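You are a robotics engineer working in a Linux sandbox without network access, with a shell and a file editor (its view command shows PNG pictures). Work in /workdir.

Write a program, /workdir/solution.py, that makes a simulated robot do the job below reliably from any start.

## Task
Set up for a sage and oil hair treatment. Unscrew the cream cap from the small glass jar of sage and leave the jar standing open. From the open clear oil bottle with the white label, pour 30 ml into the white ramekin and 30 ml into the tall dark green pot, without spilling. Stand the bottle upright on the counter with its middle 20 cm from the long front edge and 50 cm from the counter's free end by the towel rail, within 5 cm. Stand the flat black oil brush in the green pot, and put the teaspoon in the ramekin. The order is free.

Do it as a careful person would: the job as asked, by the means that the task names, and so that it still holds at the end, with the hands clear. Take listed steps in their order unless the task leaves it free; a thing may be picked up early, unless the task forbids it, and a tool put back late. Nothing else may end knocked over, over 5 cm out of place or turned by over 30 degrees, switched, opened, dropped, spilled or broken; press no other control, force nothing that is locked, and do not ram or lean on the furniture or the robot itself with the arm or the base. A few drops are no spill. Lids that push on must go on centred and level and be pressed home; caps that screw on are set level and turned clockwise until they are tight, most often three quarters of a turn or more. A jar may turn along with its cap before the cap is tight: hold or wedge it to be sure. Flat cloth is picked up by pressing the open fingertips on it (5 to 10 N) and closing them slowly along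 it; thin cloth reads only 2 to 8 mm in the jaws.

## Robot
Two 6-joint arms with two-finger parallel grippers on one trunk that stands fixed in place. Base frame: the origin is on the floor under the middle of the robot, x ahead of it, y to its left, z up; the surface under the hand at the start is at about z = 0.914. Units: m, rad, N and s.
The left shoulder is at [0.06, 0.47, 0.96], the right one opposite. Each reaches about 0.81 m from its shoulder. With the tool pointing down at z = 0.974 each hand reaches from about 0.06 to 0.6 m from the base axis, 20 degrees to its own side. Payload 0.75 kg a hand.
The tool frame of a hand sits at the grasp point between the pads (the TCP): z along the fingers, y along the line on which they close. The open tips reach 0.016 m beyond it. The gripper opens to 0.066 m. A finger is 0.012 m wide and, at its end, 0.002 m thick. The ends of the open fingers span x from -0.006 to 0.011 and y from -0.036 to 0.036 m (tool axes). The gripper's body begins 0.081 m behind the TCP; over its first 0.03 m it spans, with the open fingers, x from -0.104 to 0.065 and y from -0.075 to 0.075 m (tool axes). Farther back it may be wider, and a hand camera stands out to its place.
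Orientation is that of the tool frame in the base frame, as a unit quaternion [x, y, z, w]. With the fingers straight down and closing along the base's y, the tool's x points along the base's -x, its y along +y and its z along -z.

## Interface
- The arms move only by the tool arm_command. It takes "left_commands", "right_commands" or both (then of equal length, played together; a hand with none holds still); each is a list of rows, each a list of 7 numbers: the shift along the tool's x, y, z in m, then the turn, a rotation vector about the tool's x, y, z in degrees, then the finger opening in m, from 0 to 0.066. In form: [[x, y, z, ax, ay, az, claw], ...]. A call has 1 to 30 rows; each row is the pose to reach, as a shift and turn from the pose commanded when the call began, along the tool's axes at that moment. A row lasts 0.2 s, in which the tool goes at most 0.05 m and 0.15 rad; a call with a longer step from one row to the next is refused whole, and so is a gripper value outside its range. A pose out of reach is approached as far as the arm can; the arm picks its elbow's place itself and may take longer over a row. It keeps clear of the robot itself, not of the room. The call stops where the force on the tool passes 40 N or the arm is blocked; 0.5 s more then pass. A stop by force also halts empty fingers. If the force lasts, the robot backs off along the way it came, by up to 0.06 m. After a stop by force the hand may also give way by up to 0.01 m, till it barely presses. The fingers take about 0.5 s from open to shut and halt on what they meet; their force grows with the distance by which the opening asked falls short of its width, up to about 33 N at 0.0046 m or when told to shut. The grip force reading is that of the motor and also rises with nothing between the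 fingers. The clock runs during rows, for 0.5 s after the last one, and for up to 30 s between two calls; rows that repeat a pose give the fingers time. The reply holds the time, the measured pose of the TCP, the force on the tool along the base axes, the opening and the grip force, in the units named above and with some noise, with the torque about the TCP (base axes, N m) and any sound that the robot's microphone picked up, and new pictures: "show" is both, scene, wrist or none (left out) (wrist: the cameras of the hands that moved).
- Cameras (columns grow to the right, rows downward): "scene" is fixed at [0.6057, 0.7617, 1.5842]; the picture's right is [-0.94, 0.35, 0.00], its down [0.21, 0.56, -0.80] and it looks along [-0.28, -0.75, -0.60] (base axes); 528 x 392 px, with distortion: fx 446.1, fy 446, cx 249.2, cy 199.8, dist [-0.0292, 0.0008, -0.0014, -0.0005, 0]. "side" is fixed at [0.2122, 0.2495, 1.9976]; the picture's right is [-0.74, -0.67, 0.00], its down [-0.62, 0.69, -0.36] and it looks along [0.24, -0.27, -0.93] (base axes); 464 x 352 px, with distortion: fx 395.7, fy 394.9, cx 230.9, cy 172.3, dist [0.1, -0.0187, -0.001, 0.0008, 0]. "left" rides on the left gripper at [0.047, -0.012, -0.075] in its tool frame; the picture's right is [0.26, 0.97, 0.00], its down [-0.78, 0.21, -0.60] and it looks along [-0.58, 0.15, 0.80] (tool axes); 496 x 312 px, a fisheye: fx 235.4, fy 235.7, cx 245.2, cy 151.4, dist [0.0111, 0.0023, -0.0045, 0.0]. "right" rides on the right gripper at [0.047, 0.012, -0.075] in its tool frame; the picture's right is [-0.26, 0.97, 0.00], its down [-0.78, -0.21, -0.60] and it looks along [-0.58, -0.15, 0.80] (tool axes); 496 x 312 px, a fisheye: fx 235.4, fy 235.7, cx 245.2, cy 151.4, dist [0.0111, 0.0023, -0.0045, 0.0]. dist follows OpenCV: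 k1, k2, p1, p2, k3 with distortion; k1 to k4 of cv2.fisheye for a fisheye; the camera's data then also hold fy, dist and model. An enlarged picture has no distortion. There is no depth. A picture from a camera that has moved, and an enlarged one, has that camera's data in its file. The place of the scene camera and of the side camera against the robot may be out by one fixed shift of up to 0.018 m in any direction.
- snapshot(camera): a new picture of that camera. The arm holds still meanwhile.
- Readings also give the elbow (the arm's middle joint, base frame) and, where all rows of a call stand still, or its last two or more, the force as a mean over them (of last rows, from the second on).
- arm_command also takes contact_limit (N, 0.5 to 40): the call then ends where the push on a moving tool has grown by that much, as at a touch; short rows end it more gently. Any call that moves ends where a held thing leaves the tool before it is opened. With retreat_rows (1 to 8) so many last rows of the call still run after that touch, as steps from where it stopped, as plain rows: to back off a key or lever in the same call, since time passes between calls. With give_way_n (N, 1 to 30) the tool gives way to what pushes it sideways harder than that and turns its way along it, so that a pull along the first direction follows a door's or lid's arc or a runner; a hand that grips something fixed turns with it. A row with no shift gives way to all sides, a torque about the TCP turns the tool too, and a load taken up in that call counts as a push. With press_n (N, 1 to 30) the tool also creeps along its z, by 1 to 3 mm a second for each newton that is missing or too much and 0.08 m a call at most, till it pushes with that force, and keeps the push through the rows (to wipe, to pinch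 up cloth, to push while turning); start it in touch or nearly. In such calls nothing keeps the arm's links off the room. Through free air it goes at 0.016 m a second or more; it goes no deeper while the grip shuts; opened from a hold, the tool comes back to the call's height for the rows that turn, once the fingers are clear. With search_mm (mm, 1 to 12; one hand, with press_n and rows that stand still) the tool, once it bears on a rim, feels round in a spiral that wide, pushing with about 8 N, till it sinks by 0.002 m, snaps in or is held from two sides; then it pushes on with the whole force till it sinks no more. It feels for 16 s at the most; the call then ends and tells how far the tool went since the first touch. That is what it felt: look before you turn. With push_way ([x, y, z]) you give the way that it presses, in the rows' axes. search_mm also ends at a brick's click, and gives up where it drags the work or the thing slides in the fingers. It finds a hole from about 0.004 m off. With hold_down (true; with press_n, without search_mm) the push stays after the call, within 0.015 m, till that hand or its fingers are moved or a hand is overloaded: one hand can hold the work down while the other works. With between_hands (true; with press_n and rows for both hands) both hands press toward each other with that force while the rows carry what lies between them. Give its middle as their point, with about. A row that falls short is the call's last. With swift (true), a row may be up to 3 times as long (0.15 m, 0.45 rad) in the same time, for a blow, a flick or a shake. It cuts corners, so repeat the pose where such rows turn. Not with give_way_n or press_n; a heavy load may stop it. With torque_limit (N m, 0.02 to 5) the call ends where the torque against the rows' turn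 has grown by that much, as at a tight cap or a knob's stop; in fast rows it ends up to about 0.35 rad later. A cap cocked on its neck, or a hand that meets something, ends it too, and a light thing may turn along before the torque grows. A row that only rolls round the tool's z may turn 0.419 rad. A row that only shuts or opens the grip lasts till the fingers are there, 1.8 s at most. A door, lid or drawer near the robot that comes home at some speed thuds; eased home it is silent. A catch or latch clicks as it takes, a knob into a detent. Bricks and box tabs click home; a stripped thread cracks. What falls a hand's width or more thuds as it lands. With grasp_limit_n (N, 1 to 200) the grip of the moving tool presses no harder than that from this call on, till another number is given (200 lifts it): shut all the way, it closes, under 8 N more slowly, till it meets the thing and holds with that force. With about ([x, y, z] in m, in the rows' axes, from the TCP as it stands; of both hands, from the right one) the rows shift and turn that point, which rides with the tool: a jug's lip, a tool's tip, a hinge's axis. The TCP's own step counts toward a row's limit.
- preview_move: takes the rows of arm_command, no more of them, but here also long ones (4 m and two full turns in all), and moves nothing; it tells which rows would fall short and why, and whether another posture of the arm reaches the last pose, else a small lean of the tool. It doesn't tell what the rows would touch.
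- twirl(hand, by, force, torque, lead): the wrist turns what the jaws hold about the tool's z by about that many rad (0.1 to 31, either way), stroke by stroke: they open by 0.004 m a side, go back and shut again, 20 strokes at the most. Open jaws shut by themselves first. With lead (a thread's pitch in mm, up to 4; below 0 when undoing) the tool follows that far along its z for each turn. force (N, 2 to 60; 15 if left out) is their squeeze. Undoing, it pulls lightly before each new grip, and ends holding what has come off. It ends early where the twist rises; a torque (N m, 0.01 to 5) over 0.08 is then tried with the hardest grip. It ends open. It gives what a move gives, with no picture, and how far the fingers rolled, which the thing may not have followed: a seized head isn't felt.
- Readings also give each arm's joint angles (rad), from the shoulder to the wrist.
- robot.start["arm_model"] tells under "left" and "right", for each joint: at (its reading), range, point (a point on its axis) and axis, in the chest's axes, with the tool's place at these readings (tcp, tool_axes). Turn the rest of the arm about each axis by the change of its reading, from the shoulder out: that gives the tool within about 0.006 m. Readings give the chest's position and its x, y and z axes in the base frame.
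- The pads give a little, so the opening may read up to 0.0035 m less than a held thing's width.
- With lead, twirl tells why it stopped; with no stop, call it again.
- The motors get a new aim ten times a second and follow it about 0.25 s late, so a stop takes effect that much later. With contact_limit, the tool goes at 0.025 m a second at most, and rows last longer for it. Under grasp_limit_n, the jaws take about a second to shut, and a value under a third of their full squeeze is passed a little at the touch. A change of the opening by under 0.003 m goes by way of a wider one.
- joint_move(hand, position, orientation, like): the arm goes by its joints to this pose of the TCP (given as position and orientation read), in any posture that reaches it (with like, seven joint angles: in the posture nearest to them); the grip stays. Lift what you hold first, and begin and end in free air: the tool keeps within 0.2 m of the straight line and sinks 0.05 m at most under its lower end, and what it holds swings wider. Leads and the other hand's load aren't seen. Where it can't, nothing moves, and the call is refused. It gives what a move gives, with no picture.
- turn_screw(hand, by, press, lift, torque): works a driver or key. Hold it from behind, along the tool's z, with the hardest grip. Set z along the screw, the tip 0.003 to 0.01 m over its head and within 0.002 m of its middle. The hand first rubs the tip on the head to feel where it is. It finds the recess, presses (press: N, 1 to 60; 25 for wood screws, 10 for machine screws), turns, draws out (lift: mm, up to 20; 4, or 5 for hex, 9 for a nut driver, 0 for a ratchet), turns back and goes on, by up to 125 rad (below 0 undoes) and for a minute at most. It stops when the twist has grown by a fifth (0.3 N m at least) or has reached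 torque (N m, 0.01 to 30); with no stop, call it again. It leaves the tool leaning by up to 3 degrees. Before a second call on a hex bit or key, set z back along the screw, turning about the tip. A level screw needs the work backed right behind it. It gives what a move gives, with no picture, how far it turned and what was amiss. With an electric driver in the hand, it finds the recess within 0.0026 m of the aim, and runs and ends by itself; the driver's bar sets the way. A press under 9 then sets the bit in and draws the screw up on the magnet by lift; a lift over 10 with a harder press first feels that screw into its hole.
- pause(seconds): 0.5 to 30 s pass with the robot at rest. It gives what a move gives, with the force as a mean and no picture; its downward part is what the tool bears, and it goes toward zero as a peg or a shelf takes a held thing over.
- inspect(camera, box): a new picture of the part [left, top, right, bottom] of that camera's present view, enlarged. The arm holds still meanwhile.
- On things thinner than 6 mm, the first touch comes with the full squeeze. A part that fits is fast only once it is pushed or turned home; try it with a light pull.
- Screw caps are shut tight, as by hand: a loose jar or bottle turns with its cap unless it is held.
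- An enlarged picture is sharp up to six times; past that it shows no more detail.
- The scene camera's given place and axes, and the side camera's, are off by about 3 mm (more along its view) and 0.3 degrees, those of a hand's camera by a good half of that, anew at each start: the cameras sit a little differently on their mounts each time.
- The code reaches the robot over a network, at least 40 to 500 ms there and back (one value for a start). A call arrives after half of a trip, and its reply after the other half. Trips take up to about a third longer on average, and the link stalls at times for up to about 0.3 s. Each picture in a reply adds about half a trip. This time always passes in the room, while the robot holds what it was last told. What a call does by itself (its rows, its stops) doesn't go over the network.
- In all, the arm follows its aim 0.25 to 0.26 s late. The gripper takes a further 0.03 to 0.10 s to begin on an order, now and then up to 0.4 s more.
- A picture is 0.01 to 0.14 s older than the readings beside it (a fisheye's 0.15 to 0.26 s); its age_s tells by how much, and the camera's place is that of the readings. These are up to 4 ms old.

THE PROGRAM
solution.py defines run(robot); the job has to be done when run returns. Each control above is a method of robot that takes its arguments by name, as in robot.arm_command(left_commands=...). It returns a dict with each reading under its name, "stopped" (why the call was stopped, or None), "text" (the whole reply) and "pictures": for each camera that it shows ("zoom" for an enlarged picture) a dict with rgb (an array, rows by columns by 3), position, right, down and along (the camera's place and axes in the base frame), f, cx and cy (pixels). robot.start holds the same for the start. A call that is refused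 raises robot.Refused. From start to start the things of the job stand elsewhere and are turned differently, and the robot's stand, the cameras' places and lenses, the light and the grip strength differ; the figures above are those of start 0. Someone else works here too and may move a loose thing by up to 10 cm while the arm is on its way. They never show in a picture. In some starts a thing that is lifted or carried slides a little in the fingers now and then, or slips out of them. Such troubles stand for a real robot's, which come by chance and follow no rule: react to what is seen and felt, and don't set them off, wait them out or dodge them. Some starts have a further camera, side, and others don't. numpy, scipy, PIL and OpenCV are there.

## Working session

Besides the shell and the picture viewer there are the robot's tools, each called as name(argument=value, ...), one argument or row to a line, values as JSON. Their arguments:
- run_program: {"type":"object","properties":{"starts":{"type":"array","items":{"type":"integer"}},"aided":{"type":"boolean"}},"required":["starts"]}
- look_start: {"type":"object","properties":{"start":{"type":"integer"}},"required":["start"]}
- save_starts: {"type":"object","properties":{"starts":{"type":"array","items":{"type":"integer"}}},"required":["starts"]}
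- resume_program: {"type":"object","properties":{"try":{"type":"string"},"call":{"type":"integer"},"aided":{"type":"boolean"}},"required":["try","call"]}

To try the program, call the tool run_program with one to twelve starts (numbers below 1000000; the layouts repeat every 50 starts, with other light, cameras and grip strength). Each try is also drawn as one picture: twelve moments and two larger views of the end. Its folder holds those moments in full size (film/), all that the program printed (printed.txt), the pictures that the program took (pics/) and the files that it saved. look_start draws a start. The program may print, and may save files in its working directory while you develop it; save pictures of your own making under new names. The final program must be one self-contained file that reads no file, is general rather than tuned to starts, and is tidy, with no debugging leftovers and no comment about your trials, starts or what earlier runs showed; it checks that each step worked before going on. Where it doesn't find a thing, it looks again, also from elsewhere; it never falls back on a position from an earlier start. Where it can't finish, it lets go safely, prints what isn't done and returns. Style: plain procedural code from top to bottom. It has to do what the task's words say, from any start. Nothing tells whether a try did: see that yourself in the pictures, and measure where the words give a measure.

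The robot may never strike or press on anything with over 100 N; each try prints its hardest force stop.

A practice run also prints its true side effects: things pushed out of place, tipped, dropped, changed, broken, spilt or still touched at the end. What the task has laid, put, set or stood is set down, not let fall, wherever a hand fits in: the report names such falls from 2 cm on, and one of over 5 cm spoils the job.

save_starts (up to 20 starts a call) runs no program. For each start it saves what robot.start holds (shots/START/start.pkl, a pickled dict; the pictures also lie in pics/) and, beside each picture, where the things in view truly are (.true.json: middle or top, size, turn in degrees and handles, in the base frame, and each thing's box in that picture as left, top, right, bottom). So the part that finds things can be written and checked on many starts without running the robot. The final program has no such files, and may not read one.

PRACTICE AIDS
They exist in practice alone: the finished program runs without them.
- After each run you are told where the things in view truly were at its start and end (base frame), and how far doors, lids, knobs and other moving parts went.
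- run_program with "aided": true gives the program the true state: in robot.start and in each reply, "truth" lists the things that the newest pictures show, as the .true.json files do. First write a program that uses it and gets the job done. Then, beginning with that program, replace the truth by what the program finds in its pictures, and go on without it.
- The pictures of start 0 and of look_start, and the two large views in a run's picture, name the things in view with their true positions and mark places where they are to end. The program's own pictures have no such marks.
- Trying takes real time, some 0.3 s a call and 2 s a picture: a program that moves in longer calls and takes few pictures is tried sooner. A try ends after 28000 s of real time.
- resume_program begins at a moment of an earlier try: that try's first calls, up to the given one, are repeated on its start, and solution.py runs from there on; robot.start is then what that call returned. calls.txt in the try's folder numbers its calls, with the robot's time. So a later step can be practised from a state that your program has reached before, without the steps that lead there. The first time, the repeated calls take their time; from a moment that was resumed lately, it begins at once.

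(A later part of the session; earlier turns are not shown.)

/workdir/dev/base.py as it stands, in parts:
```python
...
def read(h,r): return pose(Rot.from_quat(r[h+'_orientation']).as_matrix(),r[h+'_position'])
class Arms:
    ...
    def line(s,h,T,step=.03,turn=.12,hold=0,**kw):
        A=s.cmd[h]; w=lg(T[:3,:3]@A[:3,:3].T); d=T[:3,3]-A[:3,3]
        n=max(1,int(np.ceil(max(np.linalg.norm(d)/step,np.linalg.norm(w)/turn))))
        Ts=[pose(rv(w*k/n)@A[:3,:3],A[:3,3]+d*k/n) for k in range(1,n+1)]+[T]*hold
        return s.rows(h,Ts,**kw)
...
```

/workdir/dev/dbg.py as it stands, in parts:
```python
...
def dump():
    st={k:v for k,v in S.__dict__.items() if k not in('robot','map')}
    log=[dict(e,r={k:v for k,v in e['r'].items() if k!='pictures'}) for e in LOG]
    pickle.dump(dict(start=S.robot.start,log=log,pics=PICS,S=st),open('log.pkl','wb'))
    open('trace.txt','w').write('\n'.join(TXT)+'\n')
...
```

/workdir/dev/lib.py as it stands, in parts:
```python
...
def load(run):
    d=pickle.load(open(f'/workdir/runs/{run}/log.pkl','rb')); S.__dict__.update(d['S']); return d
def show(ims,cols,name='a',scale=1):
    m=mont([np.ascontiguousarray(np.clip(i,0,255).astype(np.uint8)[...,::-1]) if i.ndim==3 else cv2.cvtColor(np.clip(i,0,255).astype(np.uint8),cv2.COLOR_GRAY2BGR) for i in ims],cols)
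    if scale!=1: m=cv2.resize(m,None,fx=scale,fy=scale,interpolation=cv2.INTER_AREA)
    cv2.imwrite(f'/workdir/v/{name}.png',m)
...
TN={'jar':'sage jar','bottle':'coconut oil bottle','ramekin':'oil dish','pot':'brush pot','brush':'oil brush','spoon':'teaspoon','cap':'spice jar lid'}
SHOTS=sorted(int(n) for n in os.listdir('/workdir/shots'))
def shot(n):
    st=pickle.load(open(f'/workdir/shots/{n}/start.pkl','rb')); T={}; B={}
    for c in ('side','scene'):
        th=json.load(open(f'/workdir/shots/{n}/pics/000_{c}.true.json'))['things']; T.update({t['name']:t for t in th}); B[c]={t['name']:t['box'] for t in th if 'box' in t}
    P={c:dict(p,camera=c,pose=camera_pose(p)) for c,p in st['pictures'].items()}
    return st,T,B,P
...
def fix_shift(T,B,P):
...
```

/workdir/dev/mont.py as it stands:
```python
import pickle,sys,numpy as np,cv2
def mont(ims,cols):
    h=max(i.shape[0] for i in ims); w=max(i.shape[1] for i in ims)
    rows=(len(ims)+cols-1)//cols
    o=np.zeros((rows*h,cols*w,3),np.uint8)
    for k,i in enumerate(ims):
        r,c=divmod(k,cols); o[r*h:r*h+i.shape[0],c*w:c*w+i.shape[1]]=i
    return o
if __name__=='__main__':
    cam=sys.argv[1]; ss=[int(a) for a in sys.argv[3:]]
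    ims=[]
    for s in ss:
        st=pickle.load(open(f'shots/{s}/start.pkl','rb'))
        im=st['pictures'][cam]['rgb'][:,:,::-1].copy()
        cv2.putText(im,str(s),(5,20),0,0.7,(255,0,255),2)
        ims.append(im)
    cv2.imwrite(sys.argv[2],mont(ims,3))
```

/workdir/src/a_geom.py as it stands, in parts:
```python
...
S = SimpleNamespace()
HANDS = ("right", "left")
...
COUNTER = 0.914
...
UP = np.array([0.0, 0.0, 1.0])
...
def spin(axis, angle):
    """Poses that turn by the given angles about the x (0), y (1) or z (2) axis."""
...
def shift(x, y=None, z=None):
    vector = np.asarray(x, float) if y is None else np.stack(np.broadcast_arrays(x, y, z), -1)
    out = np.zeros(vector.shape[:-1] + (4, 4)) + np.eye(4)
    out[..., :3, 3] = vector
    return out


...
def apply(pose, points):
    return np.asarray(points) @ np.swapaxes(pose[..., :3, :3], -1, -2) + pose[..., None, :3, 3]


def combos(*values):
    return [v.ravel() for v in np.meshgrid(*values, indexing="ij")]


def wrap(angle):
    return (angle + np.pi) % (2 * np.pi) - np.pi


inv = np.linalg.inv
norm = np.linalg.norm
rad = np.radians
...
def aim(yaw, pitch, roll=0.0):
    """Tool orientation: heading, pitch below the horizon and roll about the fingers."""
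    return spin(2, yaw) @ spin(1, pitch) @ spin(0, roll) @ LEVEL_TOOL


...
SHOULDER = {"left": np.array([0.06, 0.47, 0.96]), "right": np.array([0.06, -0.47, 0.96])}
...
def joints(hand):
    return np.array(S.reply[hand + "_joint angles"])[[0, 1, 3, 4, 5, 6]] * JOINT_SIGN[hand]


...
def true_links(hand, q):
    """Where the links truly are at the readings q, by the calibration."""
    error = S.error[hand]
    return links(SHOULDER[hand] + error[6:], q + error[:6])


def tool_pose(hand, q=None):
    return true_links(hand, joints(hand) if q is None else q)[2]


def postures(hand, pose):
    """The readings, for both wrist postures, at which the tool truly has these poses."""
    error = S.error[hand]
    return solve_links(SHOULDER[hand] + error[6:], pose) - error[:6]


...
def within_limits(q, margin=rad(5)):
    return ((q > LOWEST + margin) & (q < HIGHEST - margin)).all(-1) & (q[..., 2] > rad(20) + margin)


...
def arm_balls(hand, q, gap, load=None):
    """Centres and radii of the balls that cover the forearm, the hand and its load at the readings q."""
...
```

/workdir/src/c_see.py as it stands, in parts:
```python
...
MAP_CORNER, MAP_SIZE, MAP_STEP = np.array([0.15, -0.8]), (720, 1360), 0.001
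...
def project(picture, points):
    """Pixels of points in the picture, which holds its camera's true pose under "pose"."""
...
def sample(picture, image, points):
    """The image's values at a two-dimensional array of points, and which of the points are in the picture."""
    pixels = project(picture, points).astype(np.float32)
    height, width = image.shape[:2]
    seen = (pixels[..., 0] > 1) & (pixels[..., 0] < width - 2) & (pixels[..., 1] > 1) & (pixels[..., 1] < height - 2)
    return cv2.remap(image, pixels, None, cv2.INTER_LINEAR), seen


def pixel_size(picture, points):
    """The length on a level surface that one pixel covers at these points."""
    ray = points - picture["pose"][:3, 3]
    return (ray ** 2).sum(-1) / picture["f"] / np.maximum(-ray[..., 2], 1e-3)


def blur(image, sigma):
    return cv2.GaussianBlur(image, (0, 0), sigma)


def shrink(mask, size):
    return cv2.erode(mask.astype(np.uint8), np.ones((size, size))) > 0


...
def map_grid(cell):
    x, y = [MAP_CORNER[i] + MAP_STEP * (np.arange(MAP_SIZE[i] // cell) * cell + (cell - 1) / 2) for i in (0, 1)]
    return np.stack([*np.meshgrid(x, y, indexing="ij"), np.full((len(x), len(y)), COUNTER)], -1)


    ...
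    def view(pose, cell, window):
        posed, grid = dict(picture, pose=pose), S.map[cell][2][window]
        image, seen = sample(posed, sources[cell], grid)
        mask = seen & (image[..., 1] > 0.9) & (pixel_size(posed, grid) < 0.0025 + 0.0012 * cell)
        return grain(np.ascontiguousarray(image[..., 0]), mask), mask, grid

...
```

```bash
cd /workdir; cat > v/t.py <<'E'
exec(open('/workdir/dev/lib.py').read())
st,T,B,P=shot(3); fix_shift(T,B,P)
def zoom(k,c):
    j=json.load(open(f'runs/004_start3/pics/{k}_zoom.json')); j['rgb']=cv2.imread(f'runs/004_start3/pics/{k}_zoom.png')[...,::-1].copy(); j['pose']=P[c]['pose']; return j
print(open('runs/004_start3/pics/011_zoom.json').read()[:400])
ims=[]
for k,c,name,z in (('011','side','brush',.006),('005','scene','brush',.006),('012','side','spoon',.008),('006','scene','spoon',.0)):
    p=zoom(k,c); t=T[TN[name]]; F=shift(*t['centre'][:2],COUNTER)@spin(2,rad(t['yaw']))
    a,b=np.meshgrid(np.arange(-.11,.11,.00016),np.arange(.028,-.028,-.00016))
    im=cv2.remap(p['rgb'],project(p,apply(F,np.stack([a,b,a*0+z],-1).reshape(-1,3))).reshape(*a.shape,2).astype(np.float32),None,cv2.INTER_CUBIC)
    for s in np.arange(-.1,.101,.01): cv2.line(im,(int((s+.11)/.00016),0),(int((s+.11)/.00016),20+20*(abs(s)<1e-6)),(255,0,255))
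    for s in np.arange(-.02,.021,.01): cv2.line(im,(0,int((.028-s)/.00016)),(25,int((.028-s)/.00016)),(255,0,255))
    ims.append(im); print(name,t, inv(F)@p['pose'][:,3])
show(ims,1)
E
python3 v/t.py
```

```text
{"position": [0.6812, -0.0995, 2.0208], "right": [0.133, 0.9911, 0.0], "down": [0.9496, -0.1274, -0.2866], "along": [-0.284, 0.0381, -0.9581], "f": 1543.7, "cx": -112.2, "cy": 78.3, "age_s": 0.085}
brush {'name': 'oil brush', 'centre': [0.465, 0.187, 0.918], 'size': [0.2, 0.036, 0.008], 'yaw': 89.0, 'tilt': 0, 'foot_top_z': [0.914, 0.922], 'box': [164, 282, 230, 367]} [-0.2867 -0.2179  1.1073  1.    ]
brush {'name': 'oil brush', 'centre': [0.465, 0.187, 0.918], 'size': [0.2, 0.036, 0.008], 'yaw': 89.0, 'tilt': 0, 'foot_top_z': [0.914, 0.922], 'box': [164, 282, 230, 367]} [0.3814 0.3287 0.8806 1.    ]
spoon {'name': 'teaspoon', 'centre': [0.403, -0.072, 0.921], 'size': [0.14, 0.029, 0.014], 'yaw': -11.0, 'tilt': 0, 'foot_top_z': [0.914, 0.928], 'handles': [[0.384, -0.069, 0.921]], 'box': [263, 224, 314, 260]} [0.2758 0.0216 1.1073 1.    ]
spoon {'name': 'teaspoon', 'centre': [0.403, -0.072, 0.921], 'size': [0.14, 0.029, 0.014], 'yaw': -11.0, 'tilt': 0, 'foot_top_z': [0.914, 0.928], 'handles': [[0.384, -0.069, 0.921]], 'box': [263, 224, 314, 260]} [-0.3785  0.5846  0.8806  1.    ]
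```

View /workdir/v/a.png

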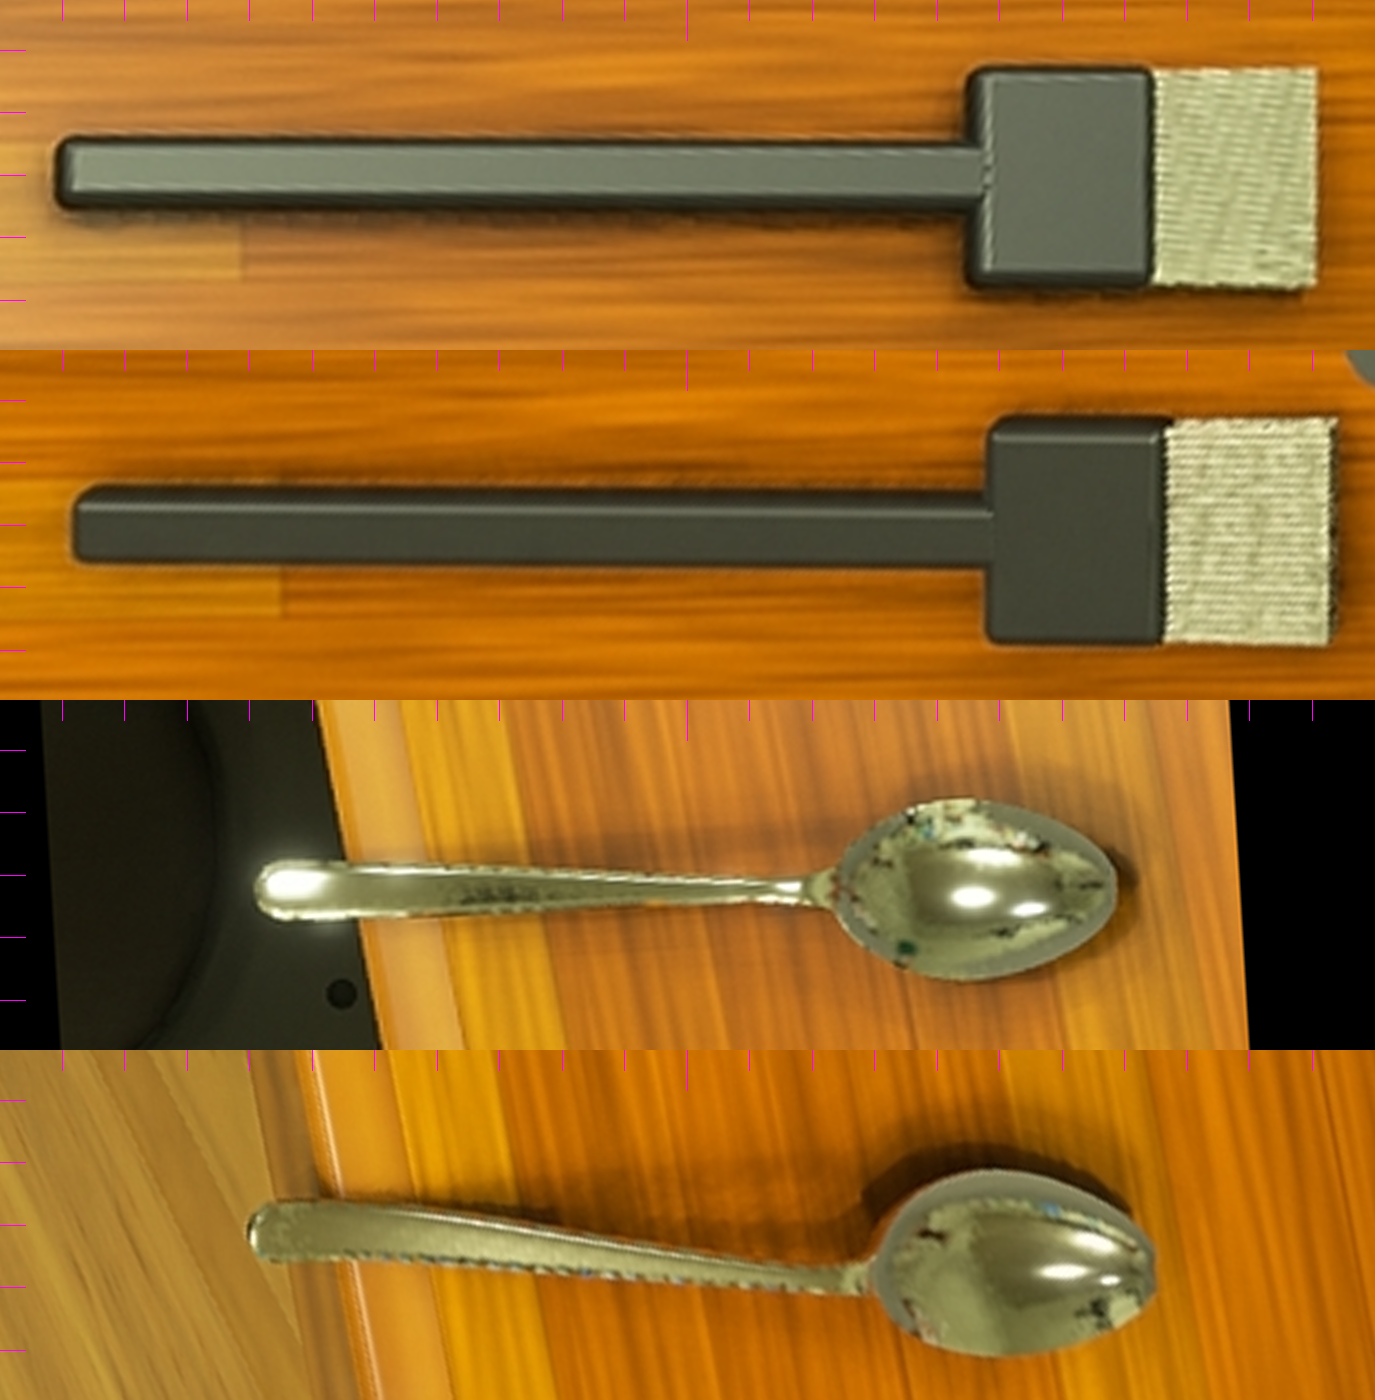

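```bash
cd /workdir; cat >> dev/lib.py <<'E'
def layouts():
    f='/workdir/dev/layouts.pkl'
    if not os.path.exists(f):
        L=[]
        for n in range(50):
            st,T,B,P=shot(n); e=T['counter front']['top']
            L.append(dict(edge=e[0]-.135,end=e[1]+.78,place={k:np.r_[T[TN[k]]['centre'][:2],rad(T[TN[k]]['yaw'])] for k in TN if k!='cap'}))
        pickle.dump(L,open(f,'wb'))
    return pickle.load(open(f,'rb'))
E
cat > v/t.py <<'E'
exec(open('/workdir/dev/lib.py').read())
S.error={h:np.zeros(9) for h in HANDS}
for name,xs in (('brush',[-.07,-.05,-.03]),('spoon',[-.04,-.025])):
  out=[]
  for n,L in enumerate(layouts()):
    x,y,yaw=L['place'][name]; F=shift(x,y,COUNTER)@spin(2,yaw)
    at,flip,lean,side=combos(xs,[0,np.pi],rad(np.arange(-45,46,15)),rad(np.arange(-45,46,5)))
    G=shift(at,0,.012)@spin(0,side)@spin(1,lean)@spin(2,flip)@aim(0,np.pi/2)
    best=(99,)
    for h in HANDS:
        q=postures(h,F@G); ok=(within_limits(q)&(q[...,2]>rad(33))).any(0)
        if ok.any():
            c=np.where(ok,np.degrees(abs(side))+.1*np.degrees(abs(lean)),99); k=c.argmin()
            if c[k]<best[0]: best=(c[k],h[0],int(round(np.degrees(side[k]))),int(round(np.degrees(lean[k]))),at[k])
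    out.append((n,)+best[1:])
  print(name,'; '.join(' '.join(map(str,o)) for o in out if o[2] or o[3]))
print('pot',sorted(round(min(norm(L['place']['pot'][:2]-SHOULDER[h][:2]) for h in HANDS),2).item() for L in layouts())[-8:])
for k,h in (('pot','right'),('ramekin','right'),('ramekin','left'),('bottle','right'),('bottle','left'),('jar','right')):
    print(k,h,np.percentile([norm(L['place'][k][:2]-SHOULDER[h][:2]) for L in layouts()],[0,10,25,50,75,90,100]).round(2))
for h in HANDS: print('goal',h,np.percentile([norm([L['edge']+.2,L['end']-.5]-SHOULDER[h][:2]) for L in layouts()],[0,10,25,50,75,90,100]).round(2))
E
python3 v/t.py
```

```text
brush 16 l 0 15 -0.05; 26 l 0 30 -0.07; 32 l 0 15 -0.05
spoon 39 r 0 15 -0.025; 46 l 0 15 -0.04
pot [0.61, 0.61, 0.62, 0.62, 0.63, 0.63, 0.64, 0.71]
pot right [0.59 0.66 0.69 0.72 0.77 0.83 0.9 ]
ramekin right [0.56 0.6  0.62 0.66 0.7  0.73 0.82]
ramekin left [0.49 0.6  0.65 0.68 0.71 0.73 0.77]
bottle right [0.46 0.5  0.52 0.54 0.58 0.62 0.7 ]
bottle left [0.65 0.71 0.74 0.78 0.81 0.84 0.86]
jar right [0.33 0.39 0.42 0.46 0.49 0.55 0.57]
goal right [0.46 0.49 0.52 0.53 0.57 0.6  0.67]
goal left [0.71 0.74 0.77 0.78 0.81 0.84 0.85]
```

```bash
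cd /workdir
cat > src/d_find.py <<'E'


# ---------------------------------------------------------------- the things and how they look

PALE, GREEN, DARK, SOLID = range(4)
LABEL_FOOT, BAND_FOOT, LABEL_TOP, BOTTLE_TOP = 0.016, 0.0795, 0.0845, 0.14
JAR_TOP, CAP_HEIGHT = 0.099, 0.016

# Round things, as cylinders: radius, foot, top, colour of the foot, of the wall and of the top (None: no clear edge).
ROUND = {
    "ramekin": [(0.045, 0.038, 0.046, None, PALE, PALE), (0.0425, 0.002, 0.036, SOLID, SOLID, None)],
    "pot": [(0.033, 0.0, 0.1, DARK, DARK, GREEN)],
    "jar": [(0.023, JAR_TOP - CAP_HEIGHT, JAR_TOP, None, SOLID, PALE), (0.02, 0.004, 0.075, None, SOLID, None)],
    "open jar": [(0.02, 0.004, 0.075, None, SOLID, SOLID)],
    "cap": [(0.023, 0.0, CAP_HEIGHT, None, SOLID, PALE)],
    "bottle": [(0.0235, LABEL_FOOT, 0.082, None, SOLID, SOLID)],
}
HEIGHT = {"ramekin": 0.046, "pot": 0.1, "jar": JAR_TOP, "open jar": 0.094, "cap": CAP_HEIGHT, "bottle": BOTTLE_TOP}

# Flat things, as stations along their length: x, half width, height, colour up to the next station.
FLAT = {
    "brush": np.array([(-0.1, 0, 0.005, DARK), (-0.1, 0.0055, 0.005, DARK), (0.045, 0.0055, 0.005, DARK),
                       (0.045, 0.0178, 0.005, DARK), (0.075, 0.0178, 0.005, SOLID), (0.1, 0.0175, 0.005, SOLID),
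                       (0.1, 0, 0.005, SOLID)]),
    "spoon": np.array([(x, width, z, SOLID) for x, width, z in (
        (-0.07, 0, 0.002), (-0.066, 0.0047, 0.002), (-0.045, 0.0043, 0.005), (0.015, 0.002, 0.013),
        (0.023, 0.004, 0.011), (0.031, 0.0115, 0.01), (0.044, 0.0145, 0.009), (0.057, 0.012, 0.009),
        (0.066, 0.007, 0.009), (0.07, 0, 0.009))]),
}


def body_balls(name):
    """Balls (x, y, z, radius in the thing's frame) that cover it."""
    if name in FLAT:
        x, width, z, _ = FLAT[name].T
        along = np.linspace(x[0] + 0.008, x[-1] - 0.008, 12)
        return np.c_[along, 0 * along, np.interp(along, x, z), np.interp(along, x, width) + 0.003]
    radius, height = ROUND[name][0][0], HEIGHT[name]
    ball = min(radius, 0.7 * height)
    balls = [(0, 0, z, ball) for z in np.linspace(0.6 * ball, height - 0.6 * ball, int(1.5 * height / ball))]
    if name == "bottle":
        return np.array(balls[:-2] + [(0, 0, 0.1, radius), (0, 0, height - 0.008, 0.013)])
    rim = [(*spin(2, a)[:2, 0] * (radius - 0.008), z, 0.01) for a in np.arange(12) * np.pi / 6 for z in (0.008, height - 0.008)]
    return np.array(balls + rim * (ball < radius))


def placed_balls(name, pose):
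    balls = body_balls(name)
    return np.c_[apply(pose, balls[:, :3]), balls[:, 3]]


def posts(name):
    """Upright cylinders (x, y, radius, height over the counter) that cover the thing where it is."""
    pose = S.place[name]
    if name in ROUND:
        return [(*pose[:2, 3], ROUND[name][0][0], HEIGHT[name])]
    return [(x, y, radius, z - COUNTER + min(radius, 0.006)) for x, y, z, radius in placed_balls(name, pose)]


def outline(name, eye):
    """Points on the thing's outline as seen from the eye, their outward normals and the colour inside them."""
    lines = []
    if name in FLAT:
        for side in (1, -1):
            corners = FLAT[name][:, :3] * [1, side, 1]
            for a, b, colour in zip(corners, corners[1:], FLAT[name][:, 3]):
                lines.append((np.linspace(a, b, int(norm(b - a) / 0.005) + 2), np.cross(UP * side, b - a), colour))
    for radius, foot, top, foot_colour, wall_colour, top_colour in ROUND.get(name, ()):
        facing = np.arctan2(eye[1], eye[0])
        half = np.arccos(min(radius / (norm(eye[:2]) + 1e-9), 1))
        for z, colour, way in ((foot, foot_colour, -1), (top, top_colour, 1)):
            first, last = (half, 2 * np.pi - half) if way * (eye[2] - z) > 0 else (-half, half)
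            if colour is not None and last > first:
                radial = spin(2, facing + np.linspace(first, last, int((last - first) * radius / 0.004) + 2))[:, :3, 0]
                lines.append((radius * radial + z * UP, radial[1:] + way * UP, colour))
        slant = norm(eye[:2]) / norm(eye - top * UP)
        for radial in spin(2, facing + np.array([-half, half]))[:, :3, 0] if half else ():
            heights = np.linspace(foot, top, int((top - foot) * slant / 0.004) + 2)
            lines.append((radius * radial + np.outer(heights, UP), radial, wall_colour))
    points, normals, colours = [], [], []
    for line, outward, colour in lines:
        points.append((line[1:] + line[:-1]) / 2)
        normal = np.cross(np.diff(line, axis=0), points[-1] - eye)
        normals.append(normal * np.sign((normal * outward).sum(1))[:, None] / norm(normal, axis=1)[:, None])
        colours += [int(colour)] * len(normal)
    return np.vstack(points), np.vstack(normals), np.array(colours)


def ramp(values, low, high):
    return np.clip((values - low) / (high - low), 0, 1)


def colour_layers(rgb):
    """How pale, green, dark and unlike wood each pixel is, then its colour with the wood's grain taken out."""
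    rgb = blur(rgb.astype(np.float32), 0.6) + 1
    red, green, blue = np.moveaxis(rgb, -1, 0)
    sure = (red > 90) & (blue < 0.3 * red) & (green < 0.8 * red)
    rgb = rgb / (np.median(red[sure]) if sure.mean() > 0.03 else 180)
    red, green, blue = np.moveaxis(rgb, -1, 0)
    wood = np.maximum(ramp(blue / red, 0.27, 0.13), ramp(red - blue, 0.55, 0.7)) * ramp(green / red, 0.92, 0.82)
    solid, bright = 1 - wood * ramp(red, 0.15, 0.3), np.maximum(red, green)
    plain = solid[..., None] * rgb + (1 - solid[..., None]) * np.float32([0.9, 0.5, 0.0])
    return np.dstack([solid * ramp(bright, 0.55, 0.8) * ramp(green / red, 0.78, 0.88), ramp(red / green, 0.95, 0.75),
                      solid * ramp(bright, 0.9, 0.7), solid]), plain


def paint_balls(mask, picture, balls):
    ray = balls[:, :3] - picture["pose"][:3, 3]
    depth = norm(ray, axis=1) if picture.get("model") == "fisheye" else ray @ picture["pose"][:3, 2]
    ahead = (ray @ picture["pose"][:3, 2] > 0.2 * norm(ray, axis=1)) & (depth > balls[:, 3])
    for pixel, size in zip(project(picture, balls[ahead, :3]), (balls[:, 3] / depth)[ahead]):
        cv2.circle(mask, tuple(int(v) for v in pixel), int(picture["f"] * np.tan(np.arcsin(size))) + 1, 0, -1)


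def prepare(picture):
    """Adds the picture's colour layers, and a mask of what the robot and its load do not hide."""
    picture["colours"], picture["plain"] = colour_layers(picture["rgb"])
    mask = np.ones(picture["rgb"].shape[:2], np.float32)
    for hand in HANDS:
        gap, tool = S.reply[hand + "_finger_gap"], tool_pose(hand)
        if picture["camera"] != hand:
            centres, radii = arm_balls(hand, joints(hand), gap)
            upper = np.linspace(SHOULDER[hand], true_links(hand, joints(hand))[0][:3, 3], 8)
            paint_balls(mask, picture, np.r_[np.c_[centres, radii + 0.004], np.c_[upper, np.full(8, 0.05)]])
            continue
        for side in (-1, 1):
            corners = [(x, side * (gap / 2 + y), z) for xs, ys, z in FINGER for x in xs for y in ys]
            pixels = project(dict(picture, pose=picture["mount"]), np.linspace(corners, corners[::-1], 5).reshape(-1, 3))
            cv2.fillConvexPoly(mask, cv2.convexHull(pixels.astype(np.int32)), 0)
        mask[shrink(picture["rgb"].max(-1) < 8, 3)] = 0
    picture["free"] = mask
    picture["held"] = {name: tool_pose(hand) @ pose for hand, (name, pose) in S.held.items()}
    return picture


FINGER = [((-0.008, 0.008), (-0.001, 0.004), 0.018), ((-0.033, 0.02), (-0.001, 0.03), -0.045),
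          ((-0.04, 0.0), (0.0, 0.045), -0.05)]


def open_view(picture, name, where=None):
    """The mask of what neither the robot nor the other things hide; those behind `where` do not count."""
    mask, eye = picture["free"].copy(), picture["pose"][:3, 3]
    for other, pose in {**S.place, **picture["held"]}.items():
        if other != name:
            balls = placed_balls(other, pose)
            if where is not None:
                balls = balls[norm(balls[:, :3] - eye, axis=1) < norm(where - eye)]
            paint_balls(mask, picture, balls)
    return mask


def candidates(name, pictures, near=None):
    """The likeliest poses of the thing on the counter, by its colours and its shape."""
    cell = 3 * MAP_STEP
    grid = map_grid(3)
    masks = [open_view(picture, name) for picture in pictures]

    def layer(colour, height):
        total, weight = 0, 1e-3
        for picture, mask in zip(pictures, masks):
            points = grid + height * UP
            size = pixel_size(picture, points)
            smooth = blur(picture["colours"][..., colour], max(0.3, 0.3 * cell / np.percentile(size, 10)))
            image, seen = sample(picture, np.dstack([smooth, mask]), points)
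            trust = seen * image[..., 1] / (1 + (size / 0.004) ** 2)
            total, weight = total + trust * image[..., 0], weight + trust
        return (total / weight).astype(np.float32)

    def contrast(image, inside, around):
        return cv2.filter2D(image, -1, (inside / inside.sum() - around / around.sum()).astype(np.float32))

    x, y = np.meshgrid(*[np.arange(-38, 39) * cell] * 2, indexing="ij")
    scores, yaws = [], [0.0]
    if name in FLAT:
        yaws = np.arange(72) * np.pi / 36
        image, stations = layer(SOLID, 0.006), FLAT[name]
        for yaw in yaws:
            along, across = x * np.cos(yaw) + y * np.sin(yaw), np.abs(y * np.cos(yaw) - x * np.sin(yaw))
            beyond = np.maximum(across - np.interp(along, *stations[1:-1, :2].T), np.abs(along) - stations[-1, 0])
            scores.append(contrast(image, ramp(beyond, cell / 2, -cell / 2), (beyond > cell) & (beyond < 0.012)))
    else:
        radius, foot, top, _, wall_colour, top_colour = ROUND[name][0]
        beyond = np.hypot(x, y) - radius
        inside, around = (beyond < 0) & (beyond > -0.022), (beyond > cell) & (beyond < 0.014)
        scores.append(0.7 * contrast(layer(top_colour, top), inside, around)
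                      + 0.3 * contrast(layer(SOLID, HEIGHT[name] / 3), inside, around))
    scores = np.array(scores)
    allowed = ((grid[..., 0] > S.edge) & (grid[..., 0] < S.edge + 0.36) & (grid[..., 1] < S.end)
               & (grid[..., 1] > S.end - 1.0))
    if near is not None:
        allowed &= norm(grid[..., :2] - near[:2, 3], axis=-1) < 0.14
    best, found = np.where(allowed, scores.max(0), -1), []
    while len(found) < 3 and best.max() > 0.15:
        i, j = np.unravel_index(best.argmax(), best.shape)
        found.append((shift(grid[i, j]) @ spin(2, yaws[scores[:, i, j].argmax()]), best[i, j]))
        best[(norm(grid - grid[i, j], axis=-1) < 0.025) | (best < 0.6 * found[0][1])] = -1
    return found


def fit(name, views, spread, frame=np.eye(4), edges=None):
    """Shifts and turns the thing, by about `spread` along the frame's axes, until its outline lies on edges.

    Each view is a picture and the thing's expected pose in it. Gives the change of the pose in the thing's own
    frame, the share of the outline that shows as an edge and the share of it that is in view.
    """
    prepared = []
    for picture, pose in views:
        eye = apply(inv(pose), [picture["pose"][:3, 3]])[0]
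        points, normals, colours = (edges or outline)(name, eye)
        mask = open_view(picture, name, pose[:3, 3])
        pixel = norm(points - eye, axis=1) / picture["f"]
        local = dict(picture, pose=inv(pose) @ picture["pose"])
        free, seen = sample(local, mask, points[None])
        keep = (seen & (free > 0.9))[0]
        if keep.sum() > 5:
            prepared.append((local, points[keep], normals[keep], colours[keep], pixel[keep], keep.mean()))
    if not prepared:
        return np.eye(4), 0.0, 0.0
    weights = np.array([share / (np.median(pixel) + 0.0007) for *_, pixel, share in prepared])

    def support(changes, reach):
        shares = []
        for local, points, normals, colours, pixel, _ in prepared:
            step = normals * np.maximum(1.3 * pixel, reach)[:, None]
            inner, outer = [project(local, apply(changes, points + way * step)).astype(np.float32) for way in (-1, 1)]
            jump = cv2.remap(local["plain"], inner, None, 1) - cv2.remap(local["plain"], outer, None, 1)
            right = np.take_along_axis(cv2.remap(local["colours"], inner, None, 1), colours[None, :, None], -1)[..., 0]
            shares.append((np.tanh(norm(jump, axis=-1) / 0.3) * (0.2 + 0.8 * right)).mean(1))
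        return weights @ shares / weights.sum()

    random = np.random.default_rng(0)
    mean, scatter = np.zeros(6), np.eye(6)
    for count, reach in ((1500, 0.003), (500, 0.002), (300, 0.0014), (300, 0.001), (300, 0.0007), (300, 0.0005), (300, 0.0004)):
        trials = random.multivariate_normal(mean, scatter, count)
        x = trials * spread
        changes = frame @ shift(x[:, :3]) @ spin(2, x[:, 5]) @ spin(1, x[:, 4]) @ spin(0, x[:, 3]) @ inv(frame)
        scores = support(changes, reach)
        best = np.argsort(0.004 * (trials ** 2 * (spread > 0)).sum(1) - scores)[:20]
        mean, scatter = trials[best].mean(0), 1.5 * np.cov(trials[best].T) + 0.05 * scatter
    return changes[best[0]], scores[best[0]], max(share for *_, share in prepared)


def find(name, pictures, near=None):
    """The thing's pose on the counter, if the pictures show it well enough."""
    spread = np.array([0.004, 0.004, 0, 0, 0, rad(3) * (name in FLAT)])
    results = []
    for pose, score in candidates(name, pictures, near):
        change, quality, share = fit(name, [(picture, pose) for picture in pictures], spread)
        results.append((quality + score / 2, quality, share, score, pose @ change))
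    return sorted(results, key=lambda result: -result[0])


def find_counter(pictures):
    """Where the wood ends toward the robot and toward the left."""
    grid = map_grid(2)
    total, weight = 0, 1e-6
    for picture in pictures:
        image, seen = sample(picture, np.dstack([picture["colours"][..., SOLID], picture["free"]]), grid)
        trust = seen * image[..., 1] / pixel_size(picture, grid) ** 2
        total, weight = total + trust * (1 - 2 * image[..., 0]), weight + trust
    wood = total / weight
    counter = np.cumsum(np.cumsum(wood[::-1], 0)[::-1], 1)
    i, j = np.unravel_index(counter.argmax(), counter.shape)
    S.edge, S.end = grid[i, j, :2]
E
cat > dev/t_find.py <<'E'
exec(open('/workdir/dev/lib.py').read())
import time
cams=sys.argv[1].split(','); ns=[int(a) for a in sys.argv[2:]] or SHOTS
from collections import defaultdict
R=defaultdict(list); t0=time.time()
for n in ns:
    st,T,B,P=shot(n); fix_shift(T,B,P); e=T['counter front']['top']
    S.reply=st; S.error={h:np.zeros(9) for h in HANDS}; S.held={}; S.place={}
    pics=[prepare(P[c]) for c in cams]; find_counter(pics); R['counter'].append([(S.edge-e[0]+.135)*1000,(S.end-e[1]-.78)*1000]); assert abs(T['counter front']['yaw'])==180
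    if max(map(abs,R['counter'][-1]))>12: print(n,'counter',np.round(R['counter'][-1]))
    for k in ('pot','ramekin','jar','bottle','brush','spoon'):
        r=find(k,pics); t=T[TN[k]]
        if not r: print(n,k,'none'); continue
        p=r[0][-1]; S.place[k]=p; d=(p[:2,3]-t['centre'][:2])*1000; dy=np.degrees(wrap(np.arctan2(p[1,0],p[0,0])-rad(t['yaw'])))*(k in FLAT)
        if norm(d)>10 or abs(dy)>8: print(n,k,d.round(),round(dy),[np.round(x[1:4],2).tolist() for x in r]); continue
        R[k].append([norm(d),abs(dy),*r[0][1:4],r[1][1] if len(r)>1 else 0])
print('counter',np.percentile(R.pop('counter'),[0,10,50,90,100],axis=0).T.round())
for k in R: print(k.ljust(8),len(R[k]),' | '.join(' '.join(f'{v:.2f}' for v in col) for col in np.percentile(R[k],[0,50,100],axis=0).T))
print(time.time()-t0)
E
timeout 550 python3 dev/t_find.py side,scene $(seq 0 24) 2>&1 | tail -40
```

```text
2 counter [-4. 20.]
6 counter [-2. 18.]
13 counter [-30.  -3.]
15 counter [-74.  -4.]
18 counter [-31.  -2.]
19 counter [-4. 12.]
counter [[-74. -22.  -4.  -2.   1.]
 [ -6.  -4.  -2.   9.  20.]]
pot      25 0.11 2.40 9.00 | 0.00 0.00 0.00 | 0.50 0.64 0.78 | 1.00 1.00 1.00 | 0.61 0.74 0.80 | 0.00 0.00 0.00
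ramekin  25 0.66 1.54 2.97 | 0.00 0.00 0.00 | 0.88 0.94 0.99 | 1.00 1.00 1.00 | 0.69 0.78 0.83 | 0.00 0.00 0.00
jar      25 0.51 3.35 6.44 | 0.00 0.00 0.00 | 0.74 0.84 0.93 | 1.00 1.00 1.00 | 0.72 0.78 0.83 | 0.00 0.00 0.00
bottle   25 0.45 4.75 8.36 | 0.00 0.00 0.00 | 0.70 0.79 0.85 | 1.00 1.00 1.00 | 0.47 0.68 0.76 | 0.00 0.00 0.75
brush    25 0.37 2.30 4.45 | 0.02 0.21 2.19 | 0.80 0.88 0.92 | 1.00 1.00 1.00 | 0.69 0.84 0.90 | 0.24 0.66 0.88
spoon    25 0.76 2.23 4.95 | 0.01 0.47 1.96 | 0.62 0.80 0.90 | 1.00 1.00 1.00 | 0.53 0.72 0.87 | 0.00 0.42 0.67
37.963942527770996
```

```bash
cd /workdir; (timeout 550 python3 dev/t_find.py side,scene $(seq 25 49) 50 53 64 65 66 67 68 103 151 202 304 555 1006 2007 5008 10009 77710 123411 500012 999913 2>&1 | tail -30 > v/o1.txt) & timeout 550 python3 dev/t_find.py scene 2>&1 | tail -40 | cut -c1-150; wait; cat v/o1.txt; cat > v/t.py <<'E'
exec(open('/workdir/dev/lib.py').read())
ims=[]
for n in (2,13,15):
    st,T,B,P=shot(n); fix_shift(T,B,P); S.reply=st; S.error={h:np.zeros(9) for h in HANDS}; S.held={}; S.place={}
    for c in ('side','scene'):
        p=prepare(P[c]); g=map_grid(3); im,s=sample(p,p['rgb'],g); w,_=sample(p,p['colours'][...,SOLID],g); f,_=sample(p,p['free'],g)
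        ims+=[im*(.5+.5*f[...,None]),255*(1-w)*s]
show(ims,4,scale=.8)
E
python3 v/t.py
```

```text
39 counter [-1. 22.]
41 counter [-101.    0.]
43 counter [-2. 15.]
44 counter [-100.   -2.]
45 counter [-85.   0.]
46 counter [-2. 12.]
46 bottle [14. 40.] 0 [[0.66, 1.0, 0.51], [0.39, 1.0, 0.49], [0.4, 0.78, 0.46]]
47 counter [-64.   2.]
47 brush [ -12. -339.] -68 [[0.17, 1.0, 0.45], [0.14, 0.85, 0.4], [0.13, 0.89, 0.4]]
47 spoon [232. 201.] -154 [[0.35, 1.0, 0.49], [0.36, 1.0, 0.44], [0.2, 0.78, 0.41]]
50 counter [ 1. 28.]
50 spoon [306. 249.] -168 [[0.46, 1.0, 0.48], [0.46, 1.0, 0.46], [0.35, 1.0, 0.5]]
53 spoon [ 81. -30.] 160 [[0.86, 0.39, 0.57], [0.55, 0.92, 0.65], [0.28, 0.99, 0.53]]
65 counter [ -4. 117.]
68 counter [-149. -133.]
68 brush [-61. -31.] 141 [[0.3, 0.65, 0.4], [0.19, 1.0, 0.49], [0.22, 0.71, 0.37]]
103 counter [-21.   8.]
151 counter [-44.  -2.]
202 counter [ 3. 75.]
555 bottle [ -2. -12.] 0 [[0.68, 1.0, 0.49], [0.56, 1.0, 0.53], [0.49, 1.0, 0.51]]
555 spoon [277.  96.] -100 [[0.69, 1.0, 0.51], [0.58, 1.0, 0.48], [0.54, 1.0, 0.5]]
1006 counter [ 1. 12.]
5008 counter [-1. 26.]
10009 counter [-141.   -4.]
10009 pot [-55.  16.] 0 [[0.19, 1.0, 0.35], [0.16, 1.0, 0.3]]
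10009 ramekin [ -50. -125.] 0 [[0.19, 1.0, 0.19], [0.16, 1.0, 0.19], [0.1, 1.0, 0.18]]
77710 counter [-4. 12.]
123411 counter [-2. 14.]
500012 counter [-105.    0.]
999913 counter [-149.  -92.]
999913 pot [-27.  20.] 0 [[0.23, 1.0, 0.48], [0.21, 1.0, 0.35], [0.12, 1.0, 0.32]]
counter [[-149. -102.   -4.    1.    3.]
 [-133.   -4.    3.   22.  117.]]
pot      66 0.24 3.47 7.81 | 0.00 0.00 0.00 | 0.43 0.58 0.78 | 1.00 1.00 1.00 | 0.50 0.70 0.83 | 0.00 0.00 0.55
ramekin  68 0.53 1.82 4.18 | 0.00 0.00 0.00 | 0.79 0.94 0.99 | 0.69 1.00 1.00 | 0.37 0.68 0.78 | 0.00 0.00 0.73
jar      68 0.30 4.25 9.44 | 0.00 0.00 0.00 | 0.36 0.73 0.92 | 0.67 1.00 1.00 | 0.50 0.70 0.85 | 0.00 0.00 0.73
brush    64 0.46 2.55 6.10 | 0.00 0.27 1.34 | 0.68 0.92 0.96 | 0.61 1.00 1.00 | 0.53 0.86 0.94 | 0.26 0.68 0.92
bottle   60 0.22 4.89 9.69 | 0.00 0.00 0.00 | 0.53 0.79 0.88 | 0.64 1.00 1.00 | 0.35 0.54 0.61 | 0.39 0.60 0.80
spoon    60 0.46 2.49 6.46 | 0.01 0.76 2.27 | 0.61 0.83 0.94 | 0.65 1.00 1.00 | 0.52 0.77 0.90 | 0.32 0.49 0.84
84.80030703544617
27 counter [-105.   -4.]
28 counter [-72.  -4.]
32 counter [-96.  -2.]
33 counter [-62.  -2.]
47 brush [ 261. -545.] 175 [[0.46, 1.0, 0.42], [0.44, 0.9, 0.42], [0.16, 1.0, 0.42]]
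50 counter [-2. 16.]
64 counter [-76.  -4.]
68 counter [-24.  -6.]
555 spoon [230. 200.] 80 [[0.52, 1.0, 0.5], [0.51, 1.0, 0.48], [0.46, 1.0, 0.46]]
10009 counter [-139.   -6.]
10009 pot [-25.   6.] 0 [[0.19, 1.0, 0.22], [0.17, 1.0, 0.17]]
10009 ramekin [-311. -491.] 0 [[0.23, 1.0, 0.25], [0.23, 1.0, 0.22], [0.23, 1.0, 0.18]]
999913 counter [-135.   -5.]
counter [[-139.  -74.   -4.   -1.    0.]
 [  -6.   -6.   -3.    0.   16.]]
pot      44 0.68 2.68 5.20 | 0.00 0.00 0.00 | 0.51 0.58 0.72 | 1.00 1.00 1.00 | 0.52 0.71 0.81 | 0.00 0.00 0.00
ramekin  44 0.15 1.55 3.24 | 0.00 0.00 0.00 | 0.87 0.94 0.98 | 1.00 1.00 1.00 | 0.66 0.77 0.84 | 0.00 0.00 0.00
jar      45 0.19 2.44 5.25 | 0.00 0.00 0.00 | 0.67 0.82 0.92 | 1.00 1.00 1.00 | 0.65 0.77 0.84 | 0.00 0.00 0.39
bottle   45 0.59 3.22 9.41 | 0.00 0.00 0.00 | 0.67 0.79 0.90 | 1.00 1.00 1.00 | 0.50 0.66 0.88 | 0.00 0.40 0.75
brush    44 0.33 2.17 4.30 | 0.03 0.31 0.94 | 0.65 0.88 0.91 | 1.00 1.00 1.00 | 0.66 0.82 0.90 | 0.24 0.67 0.88
spoon    44 0.33 1.85 3.60 | 0.02 0.62 2.23 | 0.49 0.76 0.89 | 1.00 1.00 1.00 | 0.55 0.75 0.89 | 0.00 0.41 0.70
66.69179129600525
```

View /workdir/v/a.png

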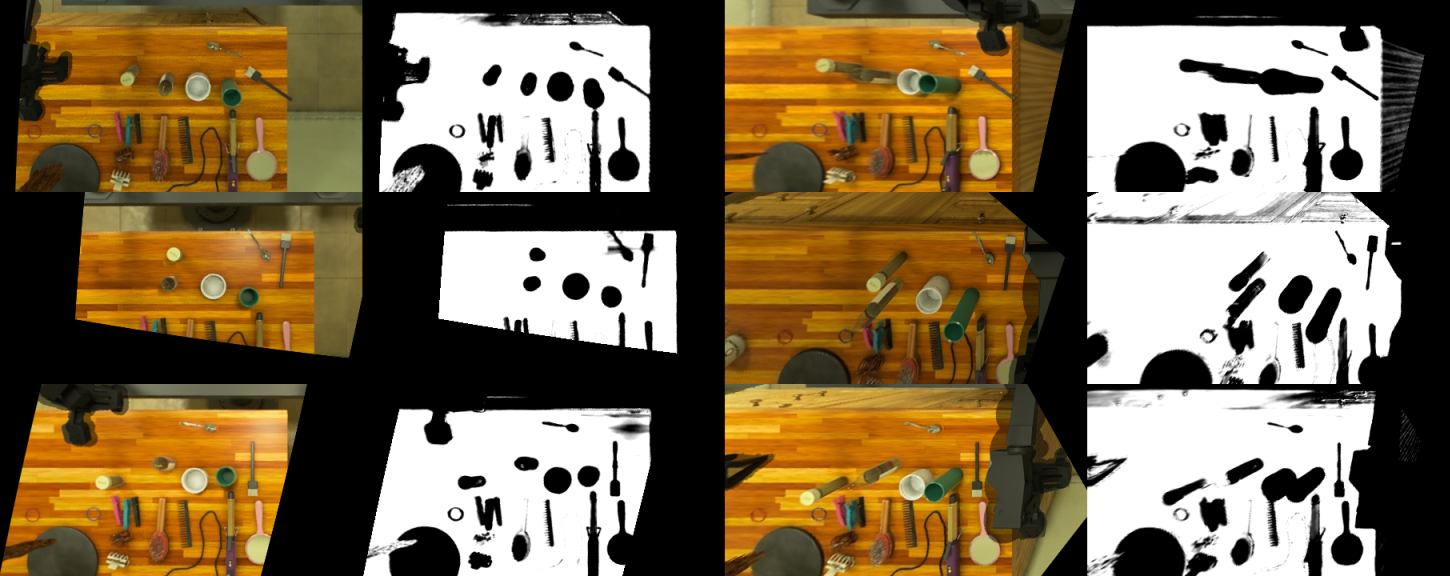

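```bash
cd /workdir; cat > v/t.py <<'E'
exec(open('/workdir/dev/lib.py').read())
ims=[]
for n in map(int,sys.argv[1:]):
    st,T,B,P=shot(n); fix_shift(T,B,P); S.reply=st; S.error={h:np.zeros(9) for h in HANDS}; S.held={}; S.place={}
    for c in ('side','scene'):
        p=prepare(P[c]); ims+=[p['rgb'],255*p['colours'][...,[0,1,3]]]; print(n,c,p['pose'][:3,3].round(2),end='; ')
show(ims,4,scale=.72)
E
python3 v/t.py 47 555 10009 999913 68
```

```text
47 side [0.53 0.22 1.99]; 47 scene [0.16 0.65 1.71]; 555 side [ 0.63 -0.02  2.06]; 555 scene [1.03 0.85 1.95]; 10009 side [ 0.44 -0.06  2.04]; 10009 scene [-0.07  0.5   1.76]; 999913 side [ 0.44 -0.27  1.99]; 999913 scene [-0.24  0.53  1.57]; 68 side [ 0.37 -0.08  2.05]; 68 scene [-0.15  0.6   1.58]; 
```

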